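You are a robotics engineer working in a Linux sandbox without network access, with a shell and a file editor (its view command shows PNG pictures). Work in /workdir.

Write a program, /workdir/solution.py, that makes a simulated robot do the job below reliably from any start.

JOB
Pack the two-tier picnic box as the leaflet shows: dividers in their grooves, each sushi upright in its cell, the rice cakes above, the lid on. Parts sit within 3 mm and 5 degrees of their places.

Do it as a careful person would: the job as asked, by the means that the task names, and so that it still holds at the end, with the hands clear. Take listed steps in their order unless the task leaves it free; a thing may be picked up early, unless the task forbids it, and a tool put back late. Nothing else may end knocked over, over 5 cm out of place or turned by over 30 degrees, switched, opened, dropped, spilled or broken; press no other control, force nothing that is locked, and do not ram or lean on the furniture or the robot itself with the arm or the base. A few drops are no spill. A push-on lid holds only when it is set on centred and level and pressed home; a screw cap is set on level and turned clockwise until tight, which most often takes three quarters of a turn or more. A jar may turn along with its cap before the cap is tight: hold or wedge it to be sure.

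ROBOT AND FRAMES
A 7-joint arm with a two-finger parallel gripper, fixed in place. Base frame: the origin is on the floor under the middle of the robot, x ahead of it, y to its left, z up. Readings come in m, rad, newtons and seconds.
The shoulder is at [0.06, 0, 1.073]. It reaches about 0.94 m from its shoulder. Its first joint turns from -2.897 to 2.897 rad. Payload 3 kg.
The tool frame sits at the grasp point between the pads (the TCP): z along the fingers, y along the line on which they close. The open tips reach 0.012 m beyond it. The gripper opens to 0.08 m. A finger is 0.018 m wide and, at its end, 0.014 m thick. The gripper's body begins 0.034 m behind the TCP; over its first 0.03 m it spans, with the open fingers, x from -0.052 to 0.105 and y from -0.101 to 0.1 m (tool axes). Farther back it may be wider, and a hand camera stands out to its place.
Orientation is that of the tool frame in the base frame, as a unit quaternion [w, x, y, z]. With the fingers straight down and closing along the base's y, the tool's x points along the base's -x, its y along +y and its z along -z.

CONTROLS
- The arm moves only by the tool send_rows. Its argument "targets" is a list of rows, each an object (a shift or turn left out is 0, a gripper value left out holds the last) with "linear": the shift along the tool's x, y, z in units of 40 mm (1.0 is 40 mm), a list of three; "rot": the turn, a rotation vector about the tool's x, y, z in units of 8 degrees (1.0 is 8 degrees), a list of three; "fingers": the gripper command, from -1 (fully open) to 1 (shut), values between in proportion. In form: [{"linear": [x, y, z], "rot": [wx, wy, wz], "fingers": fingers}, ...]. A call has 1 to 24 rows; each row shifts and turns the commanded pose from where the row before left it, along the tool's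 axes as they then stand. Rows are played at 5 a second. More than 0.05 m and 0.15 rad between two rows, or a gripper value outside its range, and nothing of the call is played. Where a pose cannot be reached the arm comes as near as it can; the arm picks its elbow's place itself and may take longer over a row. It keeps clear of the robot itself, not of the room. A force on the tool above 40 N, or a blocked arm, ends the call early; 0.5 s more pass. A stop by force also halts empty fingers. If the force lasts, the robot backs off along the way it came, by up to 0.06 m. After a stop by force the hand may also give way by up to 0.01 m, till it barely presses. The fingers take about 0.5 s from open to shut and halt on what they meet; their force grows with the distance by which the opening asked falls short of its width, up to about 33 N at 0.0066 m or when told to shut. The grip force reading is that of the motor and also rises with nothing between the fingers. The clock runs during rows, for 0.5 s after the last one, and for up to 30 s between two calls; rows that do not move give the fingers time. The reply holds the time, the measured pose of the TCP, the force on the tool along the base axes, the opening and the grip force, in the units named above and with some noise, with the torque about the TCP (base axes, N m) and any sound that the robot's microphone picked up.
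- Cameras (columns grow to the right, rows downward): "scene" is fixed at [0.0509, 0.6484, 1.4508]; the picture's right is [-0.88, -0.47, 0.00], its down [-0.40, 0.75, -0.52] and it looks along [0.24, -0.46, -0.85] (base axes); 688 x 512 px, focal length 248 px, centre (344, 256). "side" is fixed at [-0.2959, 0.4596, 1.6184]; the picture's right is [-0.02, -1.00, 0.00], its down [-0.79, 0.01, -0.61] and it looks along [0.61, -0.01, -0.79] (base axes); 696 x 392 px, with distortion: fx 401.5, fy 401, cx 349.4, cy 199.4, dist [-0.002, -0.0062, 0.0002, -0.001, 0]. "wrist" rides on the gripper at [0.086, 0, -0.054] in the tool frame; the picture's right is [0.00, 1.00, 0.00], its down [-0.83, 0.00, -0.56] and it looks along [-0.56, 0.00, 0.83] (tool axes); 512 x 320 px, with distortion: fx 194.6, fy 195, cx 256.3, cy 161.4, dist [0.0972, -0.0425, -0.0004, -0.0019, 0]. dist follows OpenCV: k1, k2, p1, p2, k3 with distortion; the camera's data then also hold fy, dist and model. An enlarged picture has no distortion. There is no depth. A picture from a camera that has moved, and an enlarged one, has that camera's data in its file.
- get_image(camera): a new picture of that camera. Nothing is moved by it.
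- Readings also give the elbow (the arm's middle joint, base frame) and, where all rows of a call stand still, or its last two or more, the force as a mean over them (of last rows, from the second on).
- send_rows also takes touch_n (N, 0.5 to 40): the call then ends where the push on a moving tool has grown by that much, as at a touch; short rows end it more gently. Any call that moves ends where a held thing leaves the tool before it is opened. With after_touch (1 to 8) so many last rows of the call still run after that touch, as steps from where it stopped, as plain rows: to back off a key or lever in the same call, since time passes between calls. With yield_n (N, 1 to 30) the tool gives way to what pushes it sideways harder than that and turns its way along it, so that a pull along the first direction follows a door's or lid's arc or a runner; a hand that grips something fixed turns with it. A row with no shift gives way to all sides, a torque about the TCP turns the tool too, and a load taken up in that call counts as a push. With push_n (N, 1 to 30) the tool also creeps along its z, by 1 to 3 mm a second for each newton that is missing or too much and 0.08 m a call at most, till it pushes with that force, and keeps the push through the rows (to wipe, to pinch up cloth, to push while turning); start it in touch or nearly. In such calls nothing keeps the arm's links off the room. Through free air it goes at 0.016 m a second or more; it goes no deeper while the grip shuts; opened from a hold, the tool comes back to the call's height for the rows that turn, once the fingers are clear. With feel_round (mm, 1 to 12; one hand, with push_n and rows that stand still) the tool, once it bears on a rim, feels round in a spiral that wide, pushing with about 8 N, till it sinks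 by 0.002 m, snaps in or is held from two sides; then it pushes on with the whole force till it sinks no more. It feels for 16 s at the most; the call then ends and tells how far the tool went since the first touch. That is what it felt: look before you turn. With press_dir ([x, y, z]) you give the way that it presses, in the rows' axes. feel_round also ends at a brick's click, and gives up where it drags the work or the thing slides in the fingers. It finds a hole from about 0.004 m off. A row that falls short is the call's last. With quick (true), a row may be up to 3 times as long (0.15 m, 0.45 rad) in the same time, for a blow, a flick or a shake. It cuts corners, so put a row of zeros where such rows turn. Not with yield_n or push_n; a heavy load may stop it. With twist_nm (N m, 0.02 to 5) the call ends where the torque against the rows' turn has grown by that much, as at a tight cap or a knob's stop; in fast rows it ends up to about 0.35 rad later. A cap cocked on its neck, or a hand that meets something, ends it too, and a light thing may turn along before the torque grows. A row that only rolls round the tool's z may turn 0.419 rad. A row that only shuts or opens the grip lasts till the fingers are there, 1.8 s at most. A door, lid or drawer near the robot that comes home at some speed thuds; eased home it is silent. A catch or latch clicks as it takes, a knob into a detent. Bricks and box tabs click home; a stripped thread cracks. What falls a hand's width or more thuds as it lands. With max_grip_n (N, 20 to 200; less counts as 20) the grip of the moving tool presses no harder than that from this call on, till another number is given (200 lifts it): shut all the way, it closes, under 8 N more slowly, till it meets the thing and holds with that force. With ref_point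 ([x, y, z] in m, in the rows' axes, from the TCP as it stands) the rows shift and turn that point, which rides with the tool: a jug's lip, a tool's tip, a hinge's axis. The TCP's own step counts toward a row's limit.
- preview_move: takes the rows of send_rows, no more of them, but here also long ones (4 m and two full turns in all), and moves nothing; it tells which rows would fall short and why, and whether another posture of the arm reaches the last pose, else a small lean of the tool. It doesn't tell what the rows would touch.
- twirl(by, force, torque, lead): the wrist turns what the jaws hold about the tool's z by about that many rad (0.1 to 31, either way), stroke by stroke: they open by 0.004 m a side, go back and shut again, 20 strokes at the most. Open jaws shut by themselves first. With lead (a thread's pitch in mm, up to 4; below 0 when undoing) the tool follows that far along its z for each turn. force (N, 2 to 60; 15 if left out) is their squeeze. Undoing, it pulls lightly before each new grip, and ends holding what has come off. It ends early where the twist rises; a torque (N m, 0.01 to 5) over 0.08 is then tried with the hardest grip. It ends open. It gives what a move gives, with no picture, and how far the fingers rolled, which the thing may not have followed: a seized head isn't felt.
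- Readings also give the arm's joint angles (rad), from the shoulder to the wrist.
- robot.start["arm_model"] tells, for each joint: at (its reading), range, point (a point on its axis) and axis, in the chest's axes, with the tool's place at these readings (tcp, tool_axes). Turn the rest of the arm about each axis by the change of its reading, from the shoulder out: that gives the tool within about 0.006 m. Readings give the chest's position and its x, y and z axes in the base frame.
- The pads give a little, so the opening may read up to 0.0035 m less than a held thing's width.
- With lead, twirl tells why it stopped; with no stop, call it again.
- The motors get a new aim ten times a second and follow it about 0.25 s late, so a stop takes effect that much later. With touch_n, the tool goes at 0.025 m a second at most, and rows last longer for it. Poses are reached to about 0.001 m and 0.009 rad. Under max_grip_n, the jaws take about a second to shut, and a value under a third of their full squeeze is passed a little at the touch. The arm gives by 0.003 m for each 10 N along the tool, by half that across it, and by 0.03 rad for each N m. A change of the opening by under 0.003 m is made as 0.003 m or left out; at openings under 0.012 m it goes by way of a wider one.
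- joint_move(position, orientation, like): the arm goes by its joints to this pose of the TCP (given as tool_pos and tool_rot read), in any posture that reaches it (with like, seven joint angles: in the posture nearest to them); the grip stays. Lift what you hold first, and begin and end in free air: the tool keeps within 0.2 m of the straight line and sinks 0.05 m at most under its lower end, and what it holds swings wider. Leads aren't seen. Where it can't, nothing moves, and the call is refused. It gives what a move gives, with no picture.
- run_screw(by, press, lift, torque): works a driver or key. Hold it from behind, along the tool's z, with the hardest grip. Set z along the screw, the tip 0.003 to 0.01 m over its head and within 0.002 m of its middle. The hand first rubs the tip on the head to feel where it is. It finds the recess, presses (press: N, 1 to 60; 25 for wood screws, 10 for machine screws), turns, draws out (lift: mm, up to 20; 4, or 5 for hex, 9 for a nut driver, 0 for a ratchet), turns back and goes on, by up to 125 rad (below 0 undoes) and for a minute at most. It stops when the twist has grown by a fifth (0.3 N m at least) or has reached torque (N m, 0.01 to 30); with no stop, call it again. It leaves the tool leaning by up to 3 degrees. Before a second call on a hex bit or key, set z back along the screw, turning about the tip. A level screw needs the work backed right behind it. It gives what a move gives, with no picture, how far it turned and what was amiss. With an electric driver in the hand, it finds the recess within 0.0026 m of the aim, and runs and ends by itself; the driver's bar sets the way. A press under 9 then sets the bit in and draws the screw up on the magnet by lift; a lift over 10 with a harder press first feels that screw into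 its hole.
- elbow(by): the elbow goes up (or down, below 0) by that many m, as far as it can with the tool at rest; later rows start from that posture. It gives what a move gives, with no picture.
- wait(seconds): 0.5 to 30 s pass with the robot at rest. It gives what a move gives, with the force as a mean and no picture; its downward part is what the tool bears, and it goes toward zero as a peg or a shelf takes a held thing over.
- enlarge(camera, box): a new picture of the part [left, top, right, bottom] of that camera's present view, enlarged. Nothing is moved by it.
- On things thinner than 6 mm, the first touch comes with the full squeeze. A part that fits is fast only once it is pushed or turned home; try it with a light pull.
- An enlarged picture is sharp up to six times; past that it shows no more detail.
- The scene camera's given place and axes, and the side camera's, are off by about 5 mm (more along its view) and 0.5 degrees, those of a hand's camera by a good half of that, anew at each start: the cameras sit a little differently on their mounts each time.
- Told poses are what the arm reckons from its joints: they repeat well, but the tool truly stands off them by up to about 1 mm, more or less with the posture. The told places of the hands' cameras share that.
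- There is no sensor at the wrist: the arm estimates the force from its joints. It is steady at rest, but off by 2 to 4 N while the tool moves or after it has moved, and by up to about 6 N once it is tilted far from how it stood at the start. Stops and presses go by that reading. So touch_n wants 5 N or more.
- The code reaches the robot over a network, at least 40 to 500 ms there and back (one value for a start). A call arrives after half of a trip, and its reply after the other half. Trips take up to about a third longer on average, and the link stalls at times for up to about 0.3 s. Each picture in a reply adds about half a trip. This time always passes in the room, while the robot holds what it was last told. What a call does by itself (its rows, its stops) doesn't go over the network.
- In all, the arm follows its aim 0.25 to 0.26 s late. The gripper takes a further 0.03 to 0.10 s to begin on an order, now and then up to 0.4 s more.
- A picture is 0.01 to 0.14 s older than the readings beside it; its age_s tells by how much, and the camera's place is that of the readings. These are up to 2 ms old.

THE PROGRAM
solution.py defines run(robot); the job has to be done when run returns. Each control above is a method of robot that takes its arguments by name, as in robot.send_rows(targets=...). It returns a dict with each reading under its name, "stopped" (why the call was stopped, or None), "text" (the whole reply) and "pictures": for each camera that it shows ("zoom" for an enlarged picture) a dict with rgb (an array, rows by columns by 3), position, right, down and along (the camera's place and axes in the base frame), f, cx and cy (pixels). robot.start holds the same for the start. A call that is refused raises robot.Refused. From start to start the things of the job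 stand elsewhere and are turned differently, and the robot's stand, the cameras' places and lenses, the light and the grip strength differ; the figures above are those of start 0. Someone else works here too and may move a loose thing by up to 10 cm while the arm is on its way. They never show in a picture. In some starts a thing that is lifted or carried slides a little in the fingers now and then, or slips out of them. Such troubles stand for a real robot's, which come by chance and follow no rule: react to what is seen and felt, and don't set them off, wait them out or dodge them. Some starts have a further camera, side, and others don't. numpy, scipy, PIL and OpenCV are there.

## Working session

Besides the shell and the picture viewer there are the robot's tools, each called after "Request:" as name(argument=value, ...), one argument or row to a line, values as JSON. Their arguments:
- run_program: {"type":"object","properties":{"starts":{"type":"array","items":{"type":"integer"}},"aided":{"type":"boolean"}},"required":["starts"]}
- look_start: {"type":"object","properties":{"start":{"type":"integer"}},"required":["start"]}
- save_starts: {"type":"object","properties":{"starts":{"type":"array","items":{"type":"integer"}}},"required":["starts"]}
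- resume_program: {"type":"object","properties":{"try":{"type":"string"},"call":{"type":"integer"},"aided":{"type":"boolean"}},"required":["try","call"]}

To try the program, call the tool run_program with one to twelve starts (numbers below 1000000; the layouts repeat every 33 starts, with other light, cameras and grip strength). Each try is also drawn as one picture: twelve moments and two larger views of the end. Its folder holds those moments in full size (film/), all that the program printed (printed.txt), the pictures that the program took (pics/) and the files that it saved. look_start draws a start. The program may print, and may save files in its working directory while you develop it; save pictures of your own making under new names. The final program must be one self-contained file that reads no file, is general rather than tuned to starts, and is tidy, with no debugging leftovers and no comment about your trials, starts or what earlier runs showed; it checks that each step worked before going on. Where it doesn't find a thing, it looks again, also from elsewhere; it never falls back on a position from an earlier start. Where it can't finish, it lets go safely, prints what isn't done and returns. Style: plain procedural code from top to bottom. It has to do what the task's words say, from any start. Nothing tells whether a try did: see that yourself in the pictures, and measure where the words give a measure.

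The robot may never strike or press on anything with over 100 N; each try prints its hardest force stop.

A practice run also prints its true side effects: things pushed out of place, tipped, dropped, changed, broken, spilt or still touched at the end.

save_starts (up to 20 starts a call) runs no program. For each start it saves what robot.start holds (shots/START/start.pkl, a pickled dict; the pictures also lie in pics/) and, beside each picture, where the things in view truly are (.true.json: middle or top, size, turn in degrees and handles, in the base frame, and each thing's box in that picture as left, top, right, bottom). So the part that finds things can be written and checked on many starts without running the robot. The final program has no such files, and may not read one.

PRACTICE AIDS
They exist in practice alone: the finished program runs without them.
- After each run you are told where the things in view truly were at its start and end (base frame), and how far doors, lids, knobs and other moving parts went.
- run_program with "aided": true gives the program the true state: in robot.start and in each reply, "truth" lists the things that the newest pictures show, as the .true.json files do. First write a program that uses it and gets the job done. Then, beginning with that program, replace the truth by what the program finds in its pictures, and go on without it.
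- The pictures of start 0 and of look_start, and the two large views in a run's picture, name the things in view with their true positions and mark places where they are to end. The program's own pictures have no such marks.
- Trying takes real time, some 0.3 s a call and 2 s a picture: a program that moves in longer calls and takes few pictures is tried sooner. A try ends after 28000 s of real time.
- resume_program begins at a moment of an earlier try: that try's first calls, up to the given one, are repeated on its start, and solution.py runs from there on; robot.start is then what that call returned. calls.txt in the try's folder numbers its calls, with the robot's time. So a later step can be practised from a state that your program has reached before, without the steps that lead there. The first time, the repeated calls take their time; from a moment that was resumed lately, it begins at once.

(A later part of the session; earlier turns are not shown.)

View /workdir/tmp/m.png

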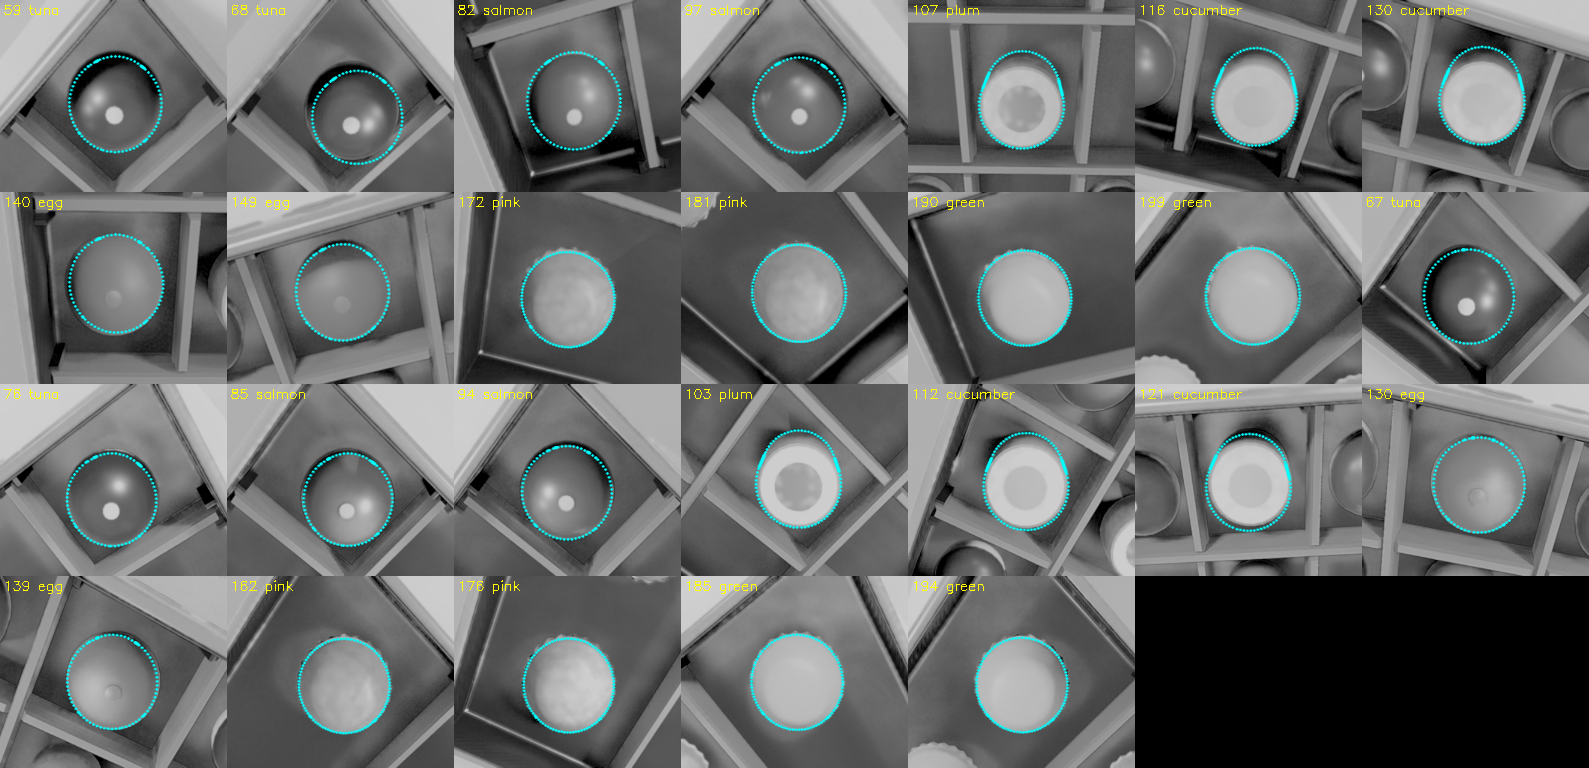

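```bash
cd /workdir && wc -l dev/p*.py && cat dev/build.sh && cat dev/p1.py dev/p2.py
```

```text
  206 dev/p1.py
  266 dev/p2.py
  182 dev/p3.py
  125 dev/p4.py
  240 dev/p5.py
  303 dev/p6.py
  421 dev/p7.py
 1743 total
#!/bin/sh
cd /workdir; cat dev/p[1-9].py > solution.py
for x in "$@"; do cat dev/$x.py >> solution.py; done
python3 -m py_compile solution.py && wc -l solution.py
"""Packs the two-tier picnic box in the order of its leaflet, guided by the wrist camera."""
from dataclasses import dataclass
from itertools import combinations, product
from types import SimpleNamespace

import cv2
import numpy as np
from scipy.ndimage import binary_closing, gaussian_filter1d, label, map_coordinates, minimum_filter1d
from scipy.signal import find_peaks
from scipy.spatial.transform import Rotation

MM = 0.001
DEG = np.pi / 180
UP = np.array([0.0, 0.0, 1.0])

# The arm and the hand.
DOWN = np.diag([-1.0, 1.0, -1.0])
WRIST_BACK, WRIST_ASIDE, WRIST_RADIUS = 0.207, 0.088, 0.068
WRIST_NEAR, WRIST_FAR = 0.225, 0.711
TWIST_MIN, TWIST_MAX = -102 * DEG, 192 * DEG
FULL_OPENING = 0.08

# What is known of the robot and the table at present.
now = SimpleNamespace()


class Trouble(Exception):
    """A step has not worked."""


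# ---------------------------------------------------------------- geometry

def turn(vector):
    return Rotation.from_rotvec(vector).as_matrix()


def turn_vector(matrix):
    return Rotation.from_matrix(matrix).as_rotvec()


def spin(angle):
    c, s = np.cos(angle), np.sin(angle)
    return np.array([[c, -s, 0.0], [s, c, 0.0], [0.0, 0.0, 1.0]])


def unit(vector):
    return vector / np.maximum(np.linalg.norm(vector, axis=-1, keepdims=True), 1e-12)


def length(vector):
    return float(np.linalg.norm(vector))


def bearing(vector):
    return float(np.arctan2(vector[1], vector[0]))


def wrap(angle, period=2 * np.pi):
    return (angle + period / 2) % period - period / 2


def angle_between(a, b):
    return float(np.arctan2(length(np.cross(a, b)), np.dot(a, b)))


def shortest_turn(a, b):
    """The turn vector that takes the direction a to the direction b."""
    return unit(np.cross(a, b) + [1e-12, 0, 0]) * angle_between(a, b)


def pose(position, rotation):
    matrix = np.eye(4)
    matrix[:3, :3], matrix[:3, 3] = rotation, position
    return matrix


def apply(matrix, points):
    return np.asarray(points, float) @ matrix[:3, :3].T + matrix[:3, 3]


def inverse(matrix):
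    return pose(-matrix[:3, :3].T @ matrix[:3, 3], matrix[:3, :3].T)


def raised(matrix, height):
    return pose(matrix[:3, 3] + height * UP, matrix[:3, :3])


def nudged(matrix, change):
    """A pose shifted and turned along its own axes by six numbers."""
    return matrix @ pose(change[:3], turn(change[3:6]))


def hand(heading, lean=0.0):
    """Fingers down, the camera looking toward heading; a lean points the fingers that way too."""
    return spin(heading) @ DOWN @ turn([0.0, -lean, 0.0])


# ---------------------------------------------------------------- moving the arm

def keep(reply):
    """Note the readings of a reply and return why its call was stopped, if it was."""
    w, x, y, z = reply['tool_rot']
    now.tool = pose(reply['tool_pos'], Rotation.from_quat([x, y, z, w]).as_matrix())
    now.opening, now.squeeze = reply['opening'], reply['gripper_force']
    now.force, now.joints = np.array(reply['ft_force']), np.array(reply['joint angles'])
    return reply['stopped']


def hand_boxes(opening):
    """The hand as boxes (low and high corner), mirrored in the tool's y; the first four are a finger."""
    gap = opening / 2 / MM
    return np.array([
        [[-9, gap, -6], [9, gap + 14, 12]],
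        [[-10.5, gap, -13], [10.5, gap + 17.5, -6]],
        [[-10.5, gap, -18], [10.5, gap + 21, -13]],
        [[-10.5, gap, -34], [10.5, gap + 24.5, -18]],
        [[-32, -102, -105], [32, 102, -34]],
        [[-53, -18, -100], [0, 18, -48]],
        [[0, -17, -80], [106, 17, -35]],
        [[-50, -50, -270], [50, 50, -100]]]) * MM


def wrist_state(tools):
    """For tool poses: the wrist's distance from the shoulder, the hand's twist, and the wrist's place."""
    x, z = tools[..., :3, 0], tools[..., :3, 2]
    out = tools[..., :3, 3] - WRIST_BACK * z - now.shoulder
    aside = unit(out - z * np.sum(out * z, -1, keepdims=True))
    twist = np.arctan2(np.sum(np.cross(aside, x) * z, -1), -np.sum(aside * x, -1))
    middle = (TWIST_MIN + TWIST_MAX) / 2
    wrist = out - WRIST_ASIDE * aside
    return np.linalg.norm(wrist, axis=-1), middle + wrap(twist - middle), now.shoulder + wrist


def within_reach(tool):
    """The pose, moved toward or away from the robot as far as the arm needs."""
    tool = tool.copy()
    for _ in range(4):
        distance = wrist_state(tool)[0]
        excess = distance - np.clip(distance, WRIST_NEAR, WRIST_FAR)
        tool[:2, 3] -= 1.05 * excess * unit((tool[:3, 3] - now.shoulder)[:2])
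    return tool


def line(start, end, step=0.045):
    """Poses from start to end, a row apart; the hand turns the way that its last joint allows."""
    tilts, headings = [], []
    for tool in (start, end):
        tilts.append(shortest_turn(-UP, tool[:3, 2]))
        heading = bearing(-turn(-tilts[-1]) @ tool[:3, 0])
        nearly = bearing(tool[:3, 3] - now.shoulder) + wrist_state(tool)[1]
        headings.append(nearly + wrap(heading - nearly))
    swing = abs(headings[1] - headings[0]) + length(tilts[1] - tilts[0])
    count = max(1, int(np.ceil(max(length(end[:3, 3] - start[:3, 3]) / step, swing / 0.14))))
    shares = np.arange(1, count + 1) / count
    if count > 1:
        shares = np.r_[0.4 / count, 0.4 / count + shares * (1 - 0.8 / count), 1.0]
    return [pose(start[:3, 3] + s * (end[:3, 3] - start[:3, 3]),
                 turn(tilts[0] + s * (tilts[1] - tilts[0]))
                 @ hand(headings[0] + s * (headings[1] - headings[0]))) for s in shares]


def finger_command(opening):
    return float(np.clip(1 - 2 * opening / FULL_OPENING, -1, 1))


def follow(tools, opening=None, **options):
    """Send the tool through these poses. Returns why it stopped early, or None."""
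    rows, last = [], now.tool
    for tool in tools:
        change = inverse(last) @ tool
        shift, swing = change[:3, 3], turn_vector(change[:3, :3])
        parts = max(1, int(np.ceil(max(length(shift) / 0.049, length(swing) / 0.148))))
        for done in range(parts):
            along = turn(-swing * done / parts) @ shift / parts
            rows.append({'linear': (along / 0.04).tolist(), 'rot': (swing / parts / (8 * DEG)).tolist()})
        last = tool
    if opening is not None:
        rows[0]['fingers'] = finger_command(opening)
    for first in range(0, len(rows), 24):
        stopped = keep(now.robot.send_rows(targets=rows[first:first + 24], **options))
        if stopped:
            return stopped
    return None


def miss(tool):
    """How far the tool is from a pose, in m and in rad."""
    change = inverse(now.tool) @ tool
    return length(change[:3, 3]), length(turn_vector(change[:3, :3]))


def settle(tool, near=0.5 * MM, square=0.5 * DEG, tries=3):
    """Correct what the joints' friction leaves of a move."""
    for _ in range(tries):
        distance, angle = miss(tool)
        if distance < near and angle < square:
            break
        stopped = follow(line(now.tool, tool, 0.02))
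        if stopped:
            return stopped
    return None


def set_opening(opening):
    return keep(now.robot.send_rows(targets=[{'fingers': finger_command(opening)}]))


# ---------------------------------------------------------------- pictures

# Ranges of hue (degrees, with the width of their soft ends), saturation and brightness; the table is
# a neutral grey of brightness 1.
COLOURS = {
    'red': ((-4, 13, 5), (0.5, 2), (0.1, 9)),
    'tuna': ((-28, 13, 6), (0.42, 2), (0.1, 9)),
    'salmon': ((12, 28, 6), (0.48, 2), (0.25, 9)),
    'egg': ((38.5, 62, 7), (0.57, 2), (0.25, 9)),
    'gold': ((39, 62, 6), (0.34, 2), (0.12, 9)),
    'wood': ((22, 62, 5), (0.22, 2), (0.15, 9)),
    'pink': ((-66, -7, 8), (0.15, 0.5), (0.55, 9)),
    'green': ((66, 140, 12), (0.2, 2), (0.2, 9)),
    'plum': ((-80, -20, 10), (0.24, 2), (0.15, 1.2)),
    'white': ((-200, 400, 1), (-1, 0.22), (0.5, 9)),
    'black': ((-200, 400, 1), (-1, 0.6), (-1, 0.33)),
}


def balance(raws):
    """Gains that turn the pale table in these pictures into a grey of brightness 1."""
    colours = np.vstack([raw['rgb'][::3, ::3].reshape(-1, 3) for raw in raws]).astype(float)
    most, least = colours.max(1), colours.min(1)
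    pale = colours[(most > 60) & (most < 245) & (most - least < 0.36 * most)]
    if len(pale) < 100:
        return np.full(3, 1 / 130)
    return 1 / (np.median(pale / pale.mean(1, keepdims=True), 0) * np.median(pale.mean(1)))


def told_pose(raw):
    axes = np.column_stack([raw['right'], raw['down'], raw['along']])
    return pose(raw['position'], Rotation.from_matrix(axes).as_matrix())


def develop(raw, gains, on_hand):
    rgb = cv2.GaussianBlur((raw['rgb'] * gains).astype(np.float32), (0, 0), 0.7)
    picture = SimpleNamespace(
        rgb=rgb, hsv=cv2.cvtColor(rgb, cv2.COLOR_RGB2HSV), told=told_pose(raw), on_hand=on_hand,
        focal=np.array([raw['f'], raw.get('fy', raw['f'])]), centre=np.array([raw['cx'], raw['cy']]) - 0.5,
        dist=np.array(raw.get('dist', np.zeros(5)), float), size=np.array(rgb.shape[1::-1]),
        tool=now.tool, opening=now.opening, open_view=np.ones(rgb.shape[:2], np.uint8), maps={})
    if on_hand:
        mask_fingers(picture, now.tool)
    return picture


def mask_fingers(picture, tool):
    for side, (low, high) in product((1, -1), hand_boxes(now.opening)[:4]):
        cover(picture, apply(tool, corners(low, high) * [1, side, 1]), picture.open_view, 0)


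def corners(low, high):
    return np.array([[x, y, z] for x in (low[0], high[0]) for y in (low[1], high[1]) for z in (low[2], high[2])])


def camera(picture):
    return picture.told @ now.correction if picture.on_hand else picture.told


def project(picture, points, eye=None):
    """Pixel places and depths of points."""
    local = apply(inverse(camera(picture) if eye is None else eye), points)
    depth = np.maximum(local[..., 2], 1e-3)
    x, y = local[..., 0] / depth, local[..., 1] / depth
    k1, k2, p1, p2, k3 = picture.dist
    r2 = np.minimum(x * x + y * y, 2.6)
    gain = 1 + r2 * (k1 + r2 * (k2 + r2 * k3))
    if p1 or p2:
        x, y = np.clip(x, -3, 3), np.clip(y, -3, 3)
    flat = np.stack([x * gain + 2 * p1 * x * y + p2 * (r2 + 2 * x * x),
                     y * gain + 2 * p2 * x * y + p1 * (r2 + 2 * y * y)], -1)
    return flat * picture.focal + picture.centre, depth


def rays(picture, spots):
    flat = (np.asarray(spots, float).reshape(-1, 1, 2) - picture.centre) / picture.focal
    flat = cv2.undistortPoints(flat, np.eye(3), picture.dist).reshape(-1, 2)
    return unit(np.c_[flat, np.ones(len(flat))] @ camera(picture)[:3, :3].T)


def onto_level(picture, spots, height):
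    """Where the rays through these pixels meet a level plane."""
    origin, ways = camera(picture)[:3, 3], rays(picture, spots)
    return origin + ways * (height - origin[2]) / np.minimum(ways[:, 2:], -0.05)


def cover(picture, points, mask, value):
    """Paint the convex outline of some points into a mask."""
    spots = np.clip(project(picture, points)[0], -4000, 4000)
    cv2.fillConvexPoly(mask, cv2.convexHull(np.round(spots).astype(np.int32)), value)


def sample(image, spots):
    return map_coordinates(image, [spots[..., 1], spots[..., 0]], order=1)


def in_view(picture, points):
    return sample(picture.open_view, project(picture, points)[0]) > 0


def likeness(picture, colour):
    """A map, from 0 to 1, of how well each pixel matches a colour."""
    if colour not in picture.maps:
        if colour == 'redness':
            value = 1.5 * (picture.rgb[..., 0] - picture.rgb[..., 1])
        elif colour == 'yellowness':
            value = 3 * (picture.rgb[..., 1] - picture.rgb[..., 2])
        elif colour == 'blueness':
            value = 5 * (picture.rgb[..., 2] - picture.rgb[..., 1]) / (picture.rgb[..., 0] + 0.15)
        elif colour == 'darkness':
            value = -0.8 * np.log(picture.hsv[..., 2] + 0.2)
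        else:
            hue, saturation, brightness = COLOURS[colour]
            value = 1.0
            for channel, (low, high, soft) in (((picture.hsv[..., 0] + 120) % 360 - 120, hue),
                                               (picture.hsv[..., 1], (*saturation, 0.14)),
                                               (picture.hsv[..., 2], (*brightness, 0.12))):
                value = value * np.clip(np.minimum(channel - low, high - channel) / soft + 0.5, 0, 1)
        picture.maps[colour] = value.astype(np.float32)
    return picture.maps[colour]


def blobs(picture, mask, least=12):
    """Outlines of the patches of a mask, each with whether it is wholly in view."""
    clear = cv2.erode(picture.open_view, np.ones((3, 3), np.uint8), borderValue=0)
    found = cv2.findContours(mask.astype(np.uint8) & picture.open_view, cv2.RETR_EXTERNAL, cv2.CHAIN_APPROX_NONE)[0]
    return [(c[:, 0], clear[c[:, 0, 1], c[:, 0, 0]].all()) for c in found if cv2.contourArea(c) >= least]


def take(points=None):
    """A wrist picture; with points, enlarged to show just them."""
    box = None
    if points is not None:
        spots = project(now.lens, points, now.tool @ now.mount @ now.correction)[0]
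        low, high = np.maximum(spots.min(0), 0), np.minimum(spots.max(0), now.lens.size)
        half = now.lens.size * max(np.max((high - low) / now.lens.size), 1 / 6) / 2
        if np.all(high > low) and half[0] < 0.43 * now.lens.size[0]:
            middle = np.clip((low + high) / 2, half, now.lens.size - half)
            box = np.r_[middle - half, middle + half].astype(int).tolist()
    reply = now.robot.enlarge(camera='wrist', box=box) if box else now.robot.get_image(camera='wrist')
    raw = reply['pictures']['zoom' if box else 'wrist']
    now.tool = told_pose(raw) @ inverse(now.mount)
    return develop(raw, now.gains, True)


# ---------------------------------------------------------------- fitting models to edges

def edge(start, end, colour, spacing=4 * MM):
    """A straight model edge; seen from the camera, the colour lies to its left."""
    start, end = np.asarray(start, float), np.asarray(end, float)
    count = max(2, round(length(end - start) / spacing))
    shares = (np.arange(count)[:, None] + 0.5) / count
    return start + shares * (end - start), np.tile(unit(end - start), (count, 1)), colour


def circle(radius, height, colour=None, count=40):
    angles = np.arange(count) * 2 * np.pi / count
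    c, s = np.cos(angles), np.sin(angles)
    return np.c_[radius * c, radius * s, np.full(count, height)], np.c_[-s, c, 0 * c], colour


def rectangle(half, height, colour, spacing=4 * MM):
    ring = [[half[0] * x, half[1] * y, height] for x, y in ((1, -1), (1, 1), (-1, 1), (-1, -1))]
    return [edge(ring[i - 1], ring[i], colour, spacing) for i in range(4)]


def silhouette(body, eye, colour, spacing=2 * MM):
    """The outline of a convex body, given by points, as seen from the eye."""
    view = turn(shortest_turn(body.mean(0) - eye, UP))
    local = (body - eye) @ view.T
    flat = (local[:, :2] / np.maximum(local[:, 2:], 1e-3)).astype(np.float32)
    ring = body[cv2.convexHull(flat, clockwise=True, returnPoints=False)[:, 0]]
    ring = np.vstack([ring, ring[:1]])
    walked = np.r_[0, np.cumsum(np.linalg.norm(np.diff(ring, axis=0), axis=1))]
    stops = np.arange(spacing / 2, walked[-1], spacing)
    behind, points, ahead = (np.column_stack([np.interp(stops + step, walked, axis) for axis in ring.T])
                             for step in (-0.2 * MM, 0, 0.2 * MM))
    return points, unit(ahead - behind), colour


def part(edges, chosen):
    return edges[0][chosen], edges[1][chosen], edges[2]


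def trace(picture, points, tangents, colour, reach):
    """Search across model edges for where a colour begins.

    Returns the places found, the unit normals, which of them count, and which could be seen at all."""
    spots, depth = project(picture, points)
    along = unit(project(picture, points + 0.2 * MM * tangents)[0] - spots)
    inward = along[:, ::-1] * [1, -1]
    width = np.clip(reach * picture.focal[0] / np.median(depth), 2, 70)
    steps = np.arange(-np.ceil(width) - 3, np.ceil(width) + 3.1, 0.5)
    grid = (spots[:, None, None] + steps[None, :, None, None] * inward[:, None, None]
            + np.array([-1.5, 0, 1.5])[None, None, :, None] * along[:, None, None])
    profile = sample(likeness(picture, colour), grid).mean(2)
    shown = minimum_filter1d(sample(picture.open_view, grid[:, :, 1]), 11, axis=1) > 0
    rise = (gaussian_filter1d(profile, 2.0, axis=1, order=1) * shown)[:, 4:-4]
    before, peak, after, steps = rise[:, :-2], rise[:, 1:-1], rise[:, 2:], steps[5:-5]
    merit = peak * (peak >= np.maximum(before, after)) * (1 - 0.4 * (steps / width) ** 2)
    best = np.arange(len(points)), merit.argmax(1)
    offset = steps + 0.25 * (before - after) / np.minimum(before - 2 * peak + after, -1e-9)
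    good, visible = merit[best] > 0.016, shown[:, len(shown[0]) // 2]
    return spots + np.where(good, offset[best], 0)[:, None] * inward, inward, good & visible, visible


def pad_edges(picture):
    """The outline of the dark finger pads, in the base frame."""
    gap, edges = picture.opening / 2 / MM, []
    for side in (1, -1):
        left, right = sorted([side * (gap + 2), side * (gap + 8)])
        flank = [[8.45, side * (gap + 9.55), -4], [8.45, side * (gap + 9.55), 7]][::side]
        for ends in ([[8.45, right, 9.65], [8.45, left, 9.65]], [[-8.45, left, -5.6], [-8.45, right, -5.6]], flank):
            edges.append(edge(*apply(picture.tool, np.array(ends) * MM), 'darkness', 0.25 * MM))
    return edges


def match_edges(picture, edges, place, reach):
    """Trace a model's edges. Returns the matches, and how many points could be seen at all."""
    matches, possible = [], 0
    for colour in {colour for points, _, colour in edges if len(points)}:
        points, tangents = (np.vstack([e[i] for e in edges if e[2] == colour]) for i in (0, 1))
        found, inward, good, visible = trace(picture, apply(place, points), tangents @ place[:3, :3].T, colour, reach)
        matches.append((picture, points[good], found[good], inward[good]))
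        possible += visible.sum()
    return matches, possible


def fit(pictures, model, start, spread, reaches, pads=()):
    """Move a model from a starting pose till its edges lie on those in the pictures.

    model(eye) lists the edges as seen from a place in the model's own frame; spread says how far each
    of the pose's six numbers may stray. With pictures of the finger pads, the camera's seat on the hand
    is fitted too. Returns the pose and the share of the edges that match."""
    spread = np.maximum(np.r_[spread, [4 * MM] * 3 + [0.6 * DEG] * 3 if pads else []], 1e-7)
    change, correction, share = np.zeros(len(spread)), now.correction, 0.0

    def errors(change):
        place, parts = nudged(start, change), []
        for picture, points, found, inward in matches:
            eye = picture.told @ nudged(correction, change[6:]) if pads else None
            fixed = any(picture is other for other in pads)
            spots, depth = project(picture, points if fixed else apply(place, points), eye)
            parts.append(np.sum((spots - found) * inward, 1) * depth / picture.focal[0])
        return np.concatenate(parts)

    for reach in reaches:
        place = nudged(start, change)
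        traced = [match_edges(picture, model(apply(inverse(place), camera(picture)[:3, 3])), place, reach)
                  for picture in pictures]
        traced += [match_edges(picture, pad_edges(picture), np.eye(4), min(reach, 5 * MM)) for picture in pads]
        matches = [match for found, _ in traced for match in found]
        if sum(len(match[1]) for match in matches) < 8:
            return place, 0.0
        for _ in range(3):
            error = errors(change)
            slopes = np.column_stack([(errors(change + 1e-5 * step) - error) / 1e-5 for step in np.eye(len(change))])
            weights = 1 / (1 + (error / max(reach / 4, 0.3 * MM)) ** 2) / MM ** 2
            change = change - np.linalg.solve(slopes.T @ (weights[:, None] * slopes) + np.diag(spread ** -2),
                                              slopes.T @ (weights * error) + change / spread ** 2)
        if pads:
            now.correction = nudged(correction, change[6:])
        share = np.sum(np.abs(errors(change)) < max(reaches[-1] / 2, 0.7 * MM)) / sum(count for _, count in traced)
    return nudged(start, change), share
```

```bash
cd /workdir && cat dev/p7.py
```

```text
# ---------------------------------------------------------------- planning grips

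@dataclass
class Grip:
    cost: float
    tool: np.ndarray        # the tool's pose in the thing's frame
    wide: float             # the openings for coming near, for holding and for letting go
    hold: float
    release: float


@dataclass
class Target:
    host: object            # a tier, or None for the table
    place: np.ndarray       # in the host's frame
    level: float = 0.0      # how far above the place the finger tips have to stay


# Each shape of food: the height at which it is held, and the three openings, in mm.
FOOD_GRIPS = {'dome': (14, 48, 31, 37), 'roll': (20, 48, 31, 37), 'cake': (10, 58, 39.5, 47)}

# A divider is held this far (mm) from one end, which then lies right under the camera.
CAMERA_ASIDE = 86


def grip_at(cost, point, contact, rotation, openings):
    """A grip that has a point of the thing at a contact point of the tool (both in mm)."""
    return Grip(cost, pose((point - rotation @ contact) * MM, rotation), *np.array(openings) * MM)


def list_grips(kind):
    grips, leans = [], np.array([0, -6, 6, -12, 12, -18, 18, -24, 24]) * DEG
    if kind in FOOD:
        waist, *openings = FOOD_GRIPS[FOOD[kind][2]]
        steep = np.array([side * angle for angle in range(32, 170, 8) for side in (1, -1)]) * DEG
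        for lean, aside, depth in product(np.r_[leans, steep], (0, 4, -4), (8, 5)):
            cost = 0.1 * abs(aside) + 0.1 * (8 - depth) + 0.3 * abs(lean)
            grips.append(grip_at(cost, [0, 0, waist], [aside, 0, depth], hand(0, lean), openings))
    elif kind in DIVIDER_LENGTH:
        for lean in leans:
            point = [CAMERA_ASIDE - DIVIDER_LENGTH[kind] / 2 / MM, 0, 24]
            grips.append(grip_at(abs(lean), point, [0, 0, 0], hand(0, lean), (14, 0, 12)))
    elif kind == 'lid':
        for lean in leans:
            grips.append(grip_at(abs(lean), [-15, 0, 19], [0, 0, 5], hand(0, lean), (34, 0, 26)))
            grips.append(grip_at(abs(lean) + 1, [0, 0, 19], [0, 0, 5], hand(np.pi / 2, lean), (76, 0, 72)))
    else:
        for (x, y, cost), way, lean, roll in product(((0, -80.5, 0), (-92.5, 0, 0.3)), (1, -1), leans, (0, 4, 8)):
            along = np.array([-y, x, 0]) / np.hypot(x, y)
            rotation = turn(along * roll * DEG) @ hand(bearing(way * along), lean)
            grips.append(grip_at(cost + 2 * abs(lean) + 0.2 * roll, [x, y, 44], [0, 0, 2], rotation, (22, 0, 16)))
    roomy = [grip for grip in grips
             if box_distance(hand_boxes(grip.wide)[4:], apply(inverse(grip.tool), SURFACES[kind])) > 4 * MM]
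    return sorted(roomy, key=lambda grip: grip.cost)


GRIPS = {kind: list_grips(kind) for kind in SURFACES}


def likenesses(kind):
    """The turns about the upright that leave a thing as it is."""
    return np.array([pose([0, 0, 0], spin(angle * DEG)) for angle in range(0, 360, 4 if kind in FOOD else 180)])


def target_place(target):
    return target.place if target.host is None else target.host.place @ target.place


def set_poses(kind, target, grip):
    """Tool poses that set a thing on its target, and their costs; food may be let go a little above it."""
    place = target_place(target)
    tools = pose(place[:3, 3], np.eye(3)) @ likenesses(kind) @ pose([0, 0, 0], place[:3, :3]) @ grip
    if kind not in FOOD:
        return tools, np.zeros(len(tools))
    least = max(0.5 * MM, place[2, 3] + target.level - lowest(tools[0], hand_boxes(0.04)[:1]))
    drops = np.repeat(least + np.array([0, 2, 5, 9]) * MM, len(tools))
    tools = np.tile(tools, (4, 1, 1))
    tools[:, 2, 3] += drops
    return tools, 0.25 * drops / MM


def hindrances(thing, target):
    """The points that the hand has to keep clear of at a target."""
    passed = things('long', 'short') if target.level else []
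    return around(obstacles(thing, *passed), target_place(target)[:3, 3])


def plan(thing, target):
    """The best way to take a thing so that it can be set on its target, as (cost, its pose, grip)."""
    here, there = around(obstacles(thing), centre(thing)), hindrances(thing, target)
    if thing.kind in FOOD and centre(thing)[2] > now.table + 16.5 * MM and tilt(thing.place) < 60 * DEG:
        here = np.vstack([here, sheet_points([45 * MM] * 2, now.table + 9 * MM, 5 * MM) + centre(thing) * [1, 1, 0]])
    places, best = thing.place @ likenesses(thing.kind), (np.inf, None, None)
    for grip in GRIPS[thing.kind]:
        tools, costs = set_poses(thing.kind, target, grip.tool)
        easiest = grip.cost + np.min(strain(tools) + costs)
        if easiest >= best[0]:
            continue
        cost, index = best_tool(places @ grip.tool, 0, grip.wide, here, 5 * MM, MM, best[0] - easiest)
        if index is not None:
            total = best_tool(tools, costs + cost + grip.cost, grip.release, there, 3.5 * MM, 0.8 * MM, best[0])[0]
            best = min(best, (total, places[index], grip), key=lambda option: option[0])
    return best


# ---------------------------------------------------------------- taking and setting down

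def backed(tool, distance):
    return nudged(tool, [0, 0, -distance, 0, 0, 0])


def rise(height):
    follow([within_reach(tool) for tool in line(now.tool, raised(now.tool, height), 0.015)])


def check_grip():
    """See whether the held thing is still there, and how it sits in the fingers."""
    thing, edges = now.held, model(now.held.kind)
    picture = take(apply(carried(), hull(thing.kind, 10 * MM)))
    if thing.kind in FOOD:
        edges, spread = squashed_model(thing.kind, now.opening + 0.5 * MM), [3 * MM, 0.3 * MM, 3 * MM, 0, 8 * DEG, 0]
    elif thing.kind in DIVIDER_LENGTH:
        spread = [0, 0.3 * MM, 0, 0, 0, 0.5 * DEG]
    else:
        spread = FREE / 4
    place, share = fit([picture], edges, carried(), spread, np.r_[10 * MM, FINE])
    if share < 0.35 or now.opening < MM:
        fallen = pose([*carried()[:2, 3], min(thing.place[2, 3], now.table + 2 * MM)], spin(bearing(carried()[:3, 0])))
        relocate(thing, fallen)
        now.held = None
        raise Trouble(f'the {thing.kind} piece is not in the fingers')
    change = inverse(carried()) @ place
    slid = length(apply(change, FOOD_MIDDLE) - FOOD_MIDDLE) > 1.8 * MM or tilt(change) > 5 * DEG
    if slid or thing.kind not in FOOD:
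        now.grip = inverse(place) @ now.tool


def match_end(tier):
    """Measure the held divider's near end against the tier's wall beneath it."""
    side = np.sign(apply(now.grip, now.mount[:3, 3])[0])
    end, across = np.array([side * DIVIDER_LENGTH[now.held.kind] / 2, 0, DIVIDER_HEIGHT - 2 * MM]), side * np.array([0, MM, 0])
    picture = take(apply(carried(), end + slab([18 * MM] * 2, -35 * MM, 0)))
    place = fit([picture], lambda eye: [edge(end - across, end + across, 'yellowness', 0.1 * MM)], carried(),
                [5 * MM, 0, 0, 0, 0, 0], FINE)[0]
    now.grip = inverse(place) @ now.tool
    cover(picture, apply(place, hull(now.held.kind, MM)), picture.open_view, 0)
    relocate(tier, fit([picture], tier_edges, tier.place, [2 * MM, 2 * MM, 0, 0, 0, 0], FINE[1:])[0])


def square_up():
    """Stand the held divider on its rack again, which levels it in the fingers."""
    tool = now.held.place @ now.grip
    travel(raised(tool, 0.05))
    follow(line(now.tool, raised(tool, -2 * MM), 0.004), touch_n=10)
    rise(0.05)


def close_softly(grip):
    """Shut the fingers just enough to bear a piece of food."""
    for _ in range(4):
        set_opening(grip.hold)
        keep(now.robot.wait(seconds=0.5))
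        if now.opening < grip.hold + 0.7 * MM:
            return
        set_opening(grip.release)
    raise Trouble('the fingers do not shut as asked')


def pick(thing, place, grip, pictures):
    """Take a thing, after a last look from just above it."""
    travel(backed(place @ grip.tool, 0.04), grip.wide)
    last = look(thing)
    spread = FLAT / 4 if thing.kind not in FOOD else [5 * MM] * 3 + [0, 0, 0]
    share = fit([last], model(thing.kind), place, np.zeros(6), FINE[1:2])[1]
    if share < 0.4:
        raise Trouble(f'the {thing.kind} piece is not where it was')
    thing.host = None
    relocate(thing, fit([*pictures, last], model(thing.kind), place, spread, FINE[1:])[0])
    tool = thing.place @ grip.tool
    touch = 8 + 10 * angle_between(tool[:3, 2], -UP)
    if not follow(line(now.tool, backed(tool, 0.025), 0.02)) and not follow(line(now.tool, tool, 0.005), touch_n=touch):
        settle(tool)
    if miss(tool)[0] > 2 * MM:
        follow(line(now.tool, backed(tool, 0.04), 0.015))
        raise Trouble(f'the fingers meet something beside the {thing.kind} piece')
    if thing.kind in FOOD:
        close_softly(grip)
    else:
        set_opening(grip.hold)
    now.held, now.grip, now.release = thing, inverse(thing.place) @ now.tool, grip.release
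    if thing.kind in FOOD:
        now.grip[1, 3] = 0
    rise(0.035)
    check_grip()


def set_pose(target):
    """The best tool pose for setting the held thing on its target."""
    tools, costs = set_poses(now.held.kind, target, now.grip)
    index = best_tool(tools, costs, now.release, hindrances(now.held, target), 3.5 * MM, 0.3 * MM, spare=0)[1]
    if index is None:
        raise Trouble(f'the {now.held.kind} piece cannot be set down as it is held')
    return tools[index]


def let_go():
    relocate(now.held, carried())
    now.held = None
    if set_opening(now.release):
        set_opening(now.release)
    follow([within_reach(tool) for tool in line(now.tool, backed(now.tool, 0.012), 0.006)])
    rise(0.05)


def set_down(target):
    """Carry the held thing to its target and let it go there."""
    kind, hover = now.held.kind, 0.055 if now.held.kind not in (*TIERS, 'lid') else 0.025
    for aside in np.array([0, 0, 1, -1, 2, -2]) * MM:
        if target.host is not None:
            track(target.host, raised(set_pose(target), hover))
        travel(raised(set_pose(target), hover))
        check_grip()
        if kind in DIVIDER_LENGTH and target.host is not None:
            match_end(target.host)
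        tool = nudged(set_pose(target), [0, aside * (kind not in FOOD), 0, 0, 0, 0])
        settle(within_reach(raised(tool, hover - 5 * MM)))
        if kind in FOOD:
            stopped = follow(line(now.tool, tool, 0.005), touch_n=8) or settle(tool, 0.3 * MM)
            seated = miss(tool)[0] < 2 * MM
        else:
            stopped = (follow(line(now.tool, raised(tool, 6 * MM), 0.003), touch_n=10)
                       or follow(line(now.tool, raised(tool, -8 * MM), 0.0015), touch_n=10))
            seated = stopped and now.tool[2, 3] - tool[2, 3] < (8 * MM if kind in DIVIDER_LENGTH else 2.5 * MM)
        if seated:
            thing = now.held
            let_go()
            offset = inverse(target_place(target)) @ thing.place
            relocate(thing, target_place(target) if kind not in FOOD else raised(thing.place, -offset[2, 3]))
            thing.host = target.host
            return
        rise(tool[2, 3] + hover - now.tool[2, 3])
        if kind in DIVIDER_LENGTH:
            square_up()
    raise Trouble(f'the {kind} piece does not go into its place')


def table_targets(thing):
    """Ways to stand a piece of food on a free spot: upright, or tilted so that it falls or comes nearer to that."""
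    spot = free_spot(centre(thing))
    for angle in (0, 12, -12, 24, -24, 85, -85):
        if abs(angle) < 30 or tilt(thing.place) > 100 * DEG:
            rotation = turn([0, angle * DEG, 0])
            yield Target(None, pose(spot - (SURFACES[thing.kind] @ rotation[2]).min() * UP, rotation))


def restage(thing, pictures):
    """Move a piece of food to where it is easier to take."""
    for target in table_targets(thing):
        cost, place, grip = plan(thing, target)
        if grip is not None:
            pick(thing, place, grip, pictures)
            set_down(target)
            return
    raise Trouble(f'the {thing.kind} piece cannot be taken')


def put_away():
    """Set what is held back on the table."""
    thing = now.held
    if thing.kind in FOOD:
        for target in table_targets(thing):
            if np.isfinite(strain(set_poses(thing.kind, target, now.grip)[0]).min()):
                return set_down(target)
    set_down(Target(None, thing.place))


# ---------------------------------------------------------------- the job

DIVIDER_TOP = 25.2 * MM

# The leaflet's steps: what goes in which tier, where (mm; x to the right, y to the back) and how turned.
STEPS = [
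    ('long', 'lower', 0, 26, 8, 0), ('long', 'lower', 0, -26, 8, 0),
    ('short', 'lower', -30, 0, 8, 90), ('short', 'lower', 30, 0, 8, 90),
    ('tuna', 'lower', -60, -52, 8, 0), ('tuna', 'lower', 60, 52, 8, 0),
    ('salmon', 'lower', -60, 52, 8, 0), ('salmon', 'lower', 60, -52, 8, 0),
    ('plum', 'lower', 0, 0, 8, 0),
    ('cucumber', 'lower', -60, 0, 8, 0), ('cucumber', 'lower', 60, 0, 8, 0),
    ('egg', 'lower', 0, 52, 8, 0), ('egg', 'lower', 0, -52, 8, 0),
    ('upper', 'lower', 0, 0, 47, 0),
    ('plain', 'upper', 0, 0, 8, 90),
    ('pink', 'upper', -45, 37, 8, 0), ('pink', 'upper', -45, -37, 8, 0),
    ('green', 'upper', 45, 37, 8, 0), ('green', 'upper', 45, -37, 8, 0),
    ('lid', 'upper', 0, 0, 47, 0),
]


def step_target(step):
    kind, tier, x, y, z, angle = step
    level = DIVIDER_TOP if kind in FOOD and tier == 'lower' else 0.0
    return Target(things(tier)[0], pose(np.array([x, y, z]) * MM, spin(angle * DEG)), level)


def choose(kind):
    """The loose thing of this kind that is nearest to the robot."""
    if not loose(kind) and kind in DIVIDER_LENGTH:
        find_dividers()
    look_round(lambda: loose(kind))
    if not loose(kind):
        raise Trouble(f'no {kind} piece is to be seen')
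    return min(loose(kind), key=lambda thing: length(centre(thing) - now.shoulder))


def grooves_in_reach(place, but=()):
    """Whether the dividers that are left could be set into the lower tier if it stood so."""
    tier, known = things('lower')[0], now.things
    old, now.things = tier.place, [thing for thing in known if thing not in but]
    relocate(tier, place)
    reached = all(plan(loose(step[0])[0], step_target(step))[0] < 3.5 for step in STEPS[:4] if loose(step[0]))
    now.things = known
    relocate(tier, old)
    return reached


def bring_near():
    """Shift the lower tier a little if its grooves are out of reach, clearing food out of the way."""
    tier = things('lower')[0]
    if grooves_in_reach(tier.place):
        return
    toward, box, options = unit((now.shoulder - centre(tier)) * [1, 1, 0]), extent('lower')[None], []
    fixed = around(obstacles(*stack(tier), *things(*FOOD)), centre(tier), 0.25, 0.25)
    for shift, way, angle in product(np.arange(0, 100, 7.5) * MM, range(-60, 61, 20), range(-25, 26, 5)):
        place = pose(tier.place[:3, 3] + shift * spin(way * DEG) @ toward, spin(angle * DEG) @ tier.place[:3, :3])
        food = [thing for thing in loose(*FOOD) if box_distance(box, apply(inverse(place), [centre(thing)])) < 28 * MM]
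        cost = abs(shift - 0.03) / 0.045 + abs(way) / 200 + abs(angle) / 60 + len(food) + 5 * (shift > 0.046)
        options.append((cost, place, food))
    for _, place, food in sorted(options, key=lambda option: option[0]):
        if (box_distance(box, apply(inverse(place), fixed)) > 9 * MM
                and all(grooves_in_reach(pose(place[:3, 3] - spare * toward, place[:3, :3]), food) for spare in (6 * MM, 0))
                and colour_share('wood', apply(place, ring_points(TIER_HALF + 5 * MM, 8 * MM, 4 * MM))) < 0.03):
            break
    else:
        raise Trouble('the lower tier cannot be brought within reach')
    for thing in food:
        restage(thing, examine(thing))
    pictures = examine(tier)
    target = Target(None, pose([*place[:2, 3], tier.place[2, 3]], place[:3, :3]))
    _, start, grip = plan(tier, target)
    if grip is None:
        raise Trouble('the lower tier cannot be taken')
    pick(tier, start, grip, pictures)
    set_down(target)
    examine(tier)


def inspect(thing, target):
    """Look at a thing that has been set in its place. Returns how far off it is, in m and in rad."""
    host, slant = target.host, 15 * DEG
    headings = bearing(thing.place[:3, 1]) + np.array([-30, 0, 30, 150, 180, 210]) * DEG
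    travel(viewpoint(centre(thing), 0.17 if thing.kind in FOOD else 0.22, slant,
                     headings if thing.kind in DIVIDER_LENGTH else None, but=[thing]))
    picture = look(host)
    if thing.kind not in (*TIERS, 'lid'):
        refit(host, picture)
    if thing.kind in FOOD:
        picture = look(thing, 14 * MM)
        edges, spread = food_model(thing.kind, True), [10 * MM, 10 * MM, 0, 0, 0, 0]
    else:
        edges, spread = model(thing.kind), [3 * MM, 3 * MM, 0, 0, 0, 3 * DEG]
    place, share = fit([picture], edges, thing.place, spread, np.r_[10 * MM, FINE])
    return inverse(target_place(target)) @ place, share


def pack(step):
    """Do one step of the leaflet."""
    if step[0] in ('long', 'short'):
        bring_near()
    target = step_target(step)
    thing = choose(step[0])
    for rounds in range(4):
        pictures = examine(thing)
        cost, place, grip = plan(thing, target)
        if thing.kind not in FOOD or cost < (11 if rounds == 0 else np.inf):
            break
        restage(thing, pictures)
    if grip is None:
        raise Trouble(f'the {thing.kind} piece cannot be taken')
    pick(thing, place, grip, pictures)
    set_down(target)
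    inspect(thing, target)


def persist(action, *arguments, tries=5):
    """Do something, beginning anew when it goes wrong."""
    for attempt in range(tries):
        try:
            return action(*arguments)
        except (Trouble, now.robot.Refused) as trouble:
            print(f'Trying again: {trouble}.')
            if now.held is not None:
                put_away()
            if attempt == tries - 1:
                raise Trouble(str(trouble))


def run(robot):
    left = list(STEPS)
    try:
        begin(robot)
        persist(survey)
        now.outline = [centre(thing)[:2] for thing in now.things]
        while left:
            persist(pack, left[0])
            left.pop(0)
    except (Trouble, robot.Refused) as trouble:
        print(f'Stopped: {trouble}. Not packed: {", ".join(step[0] for step in left)}.')
        if now.held is not None:
            let_go()
    rise(0.08)
```

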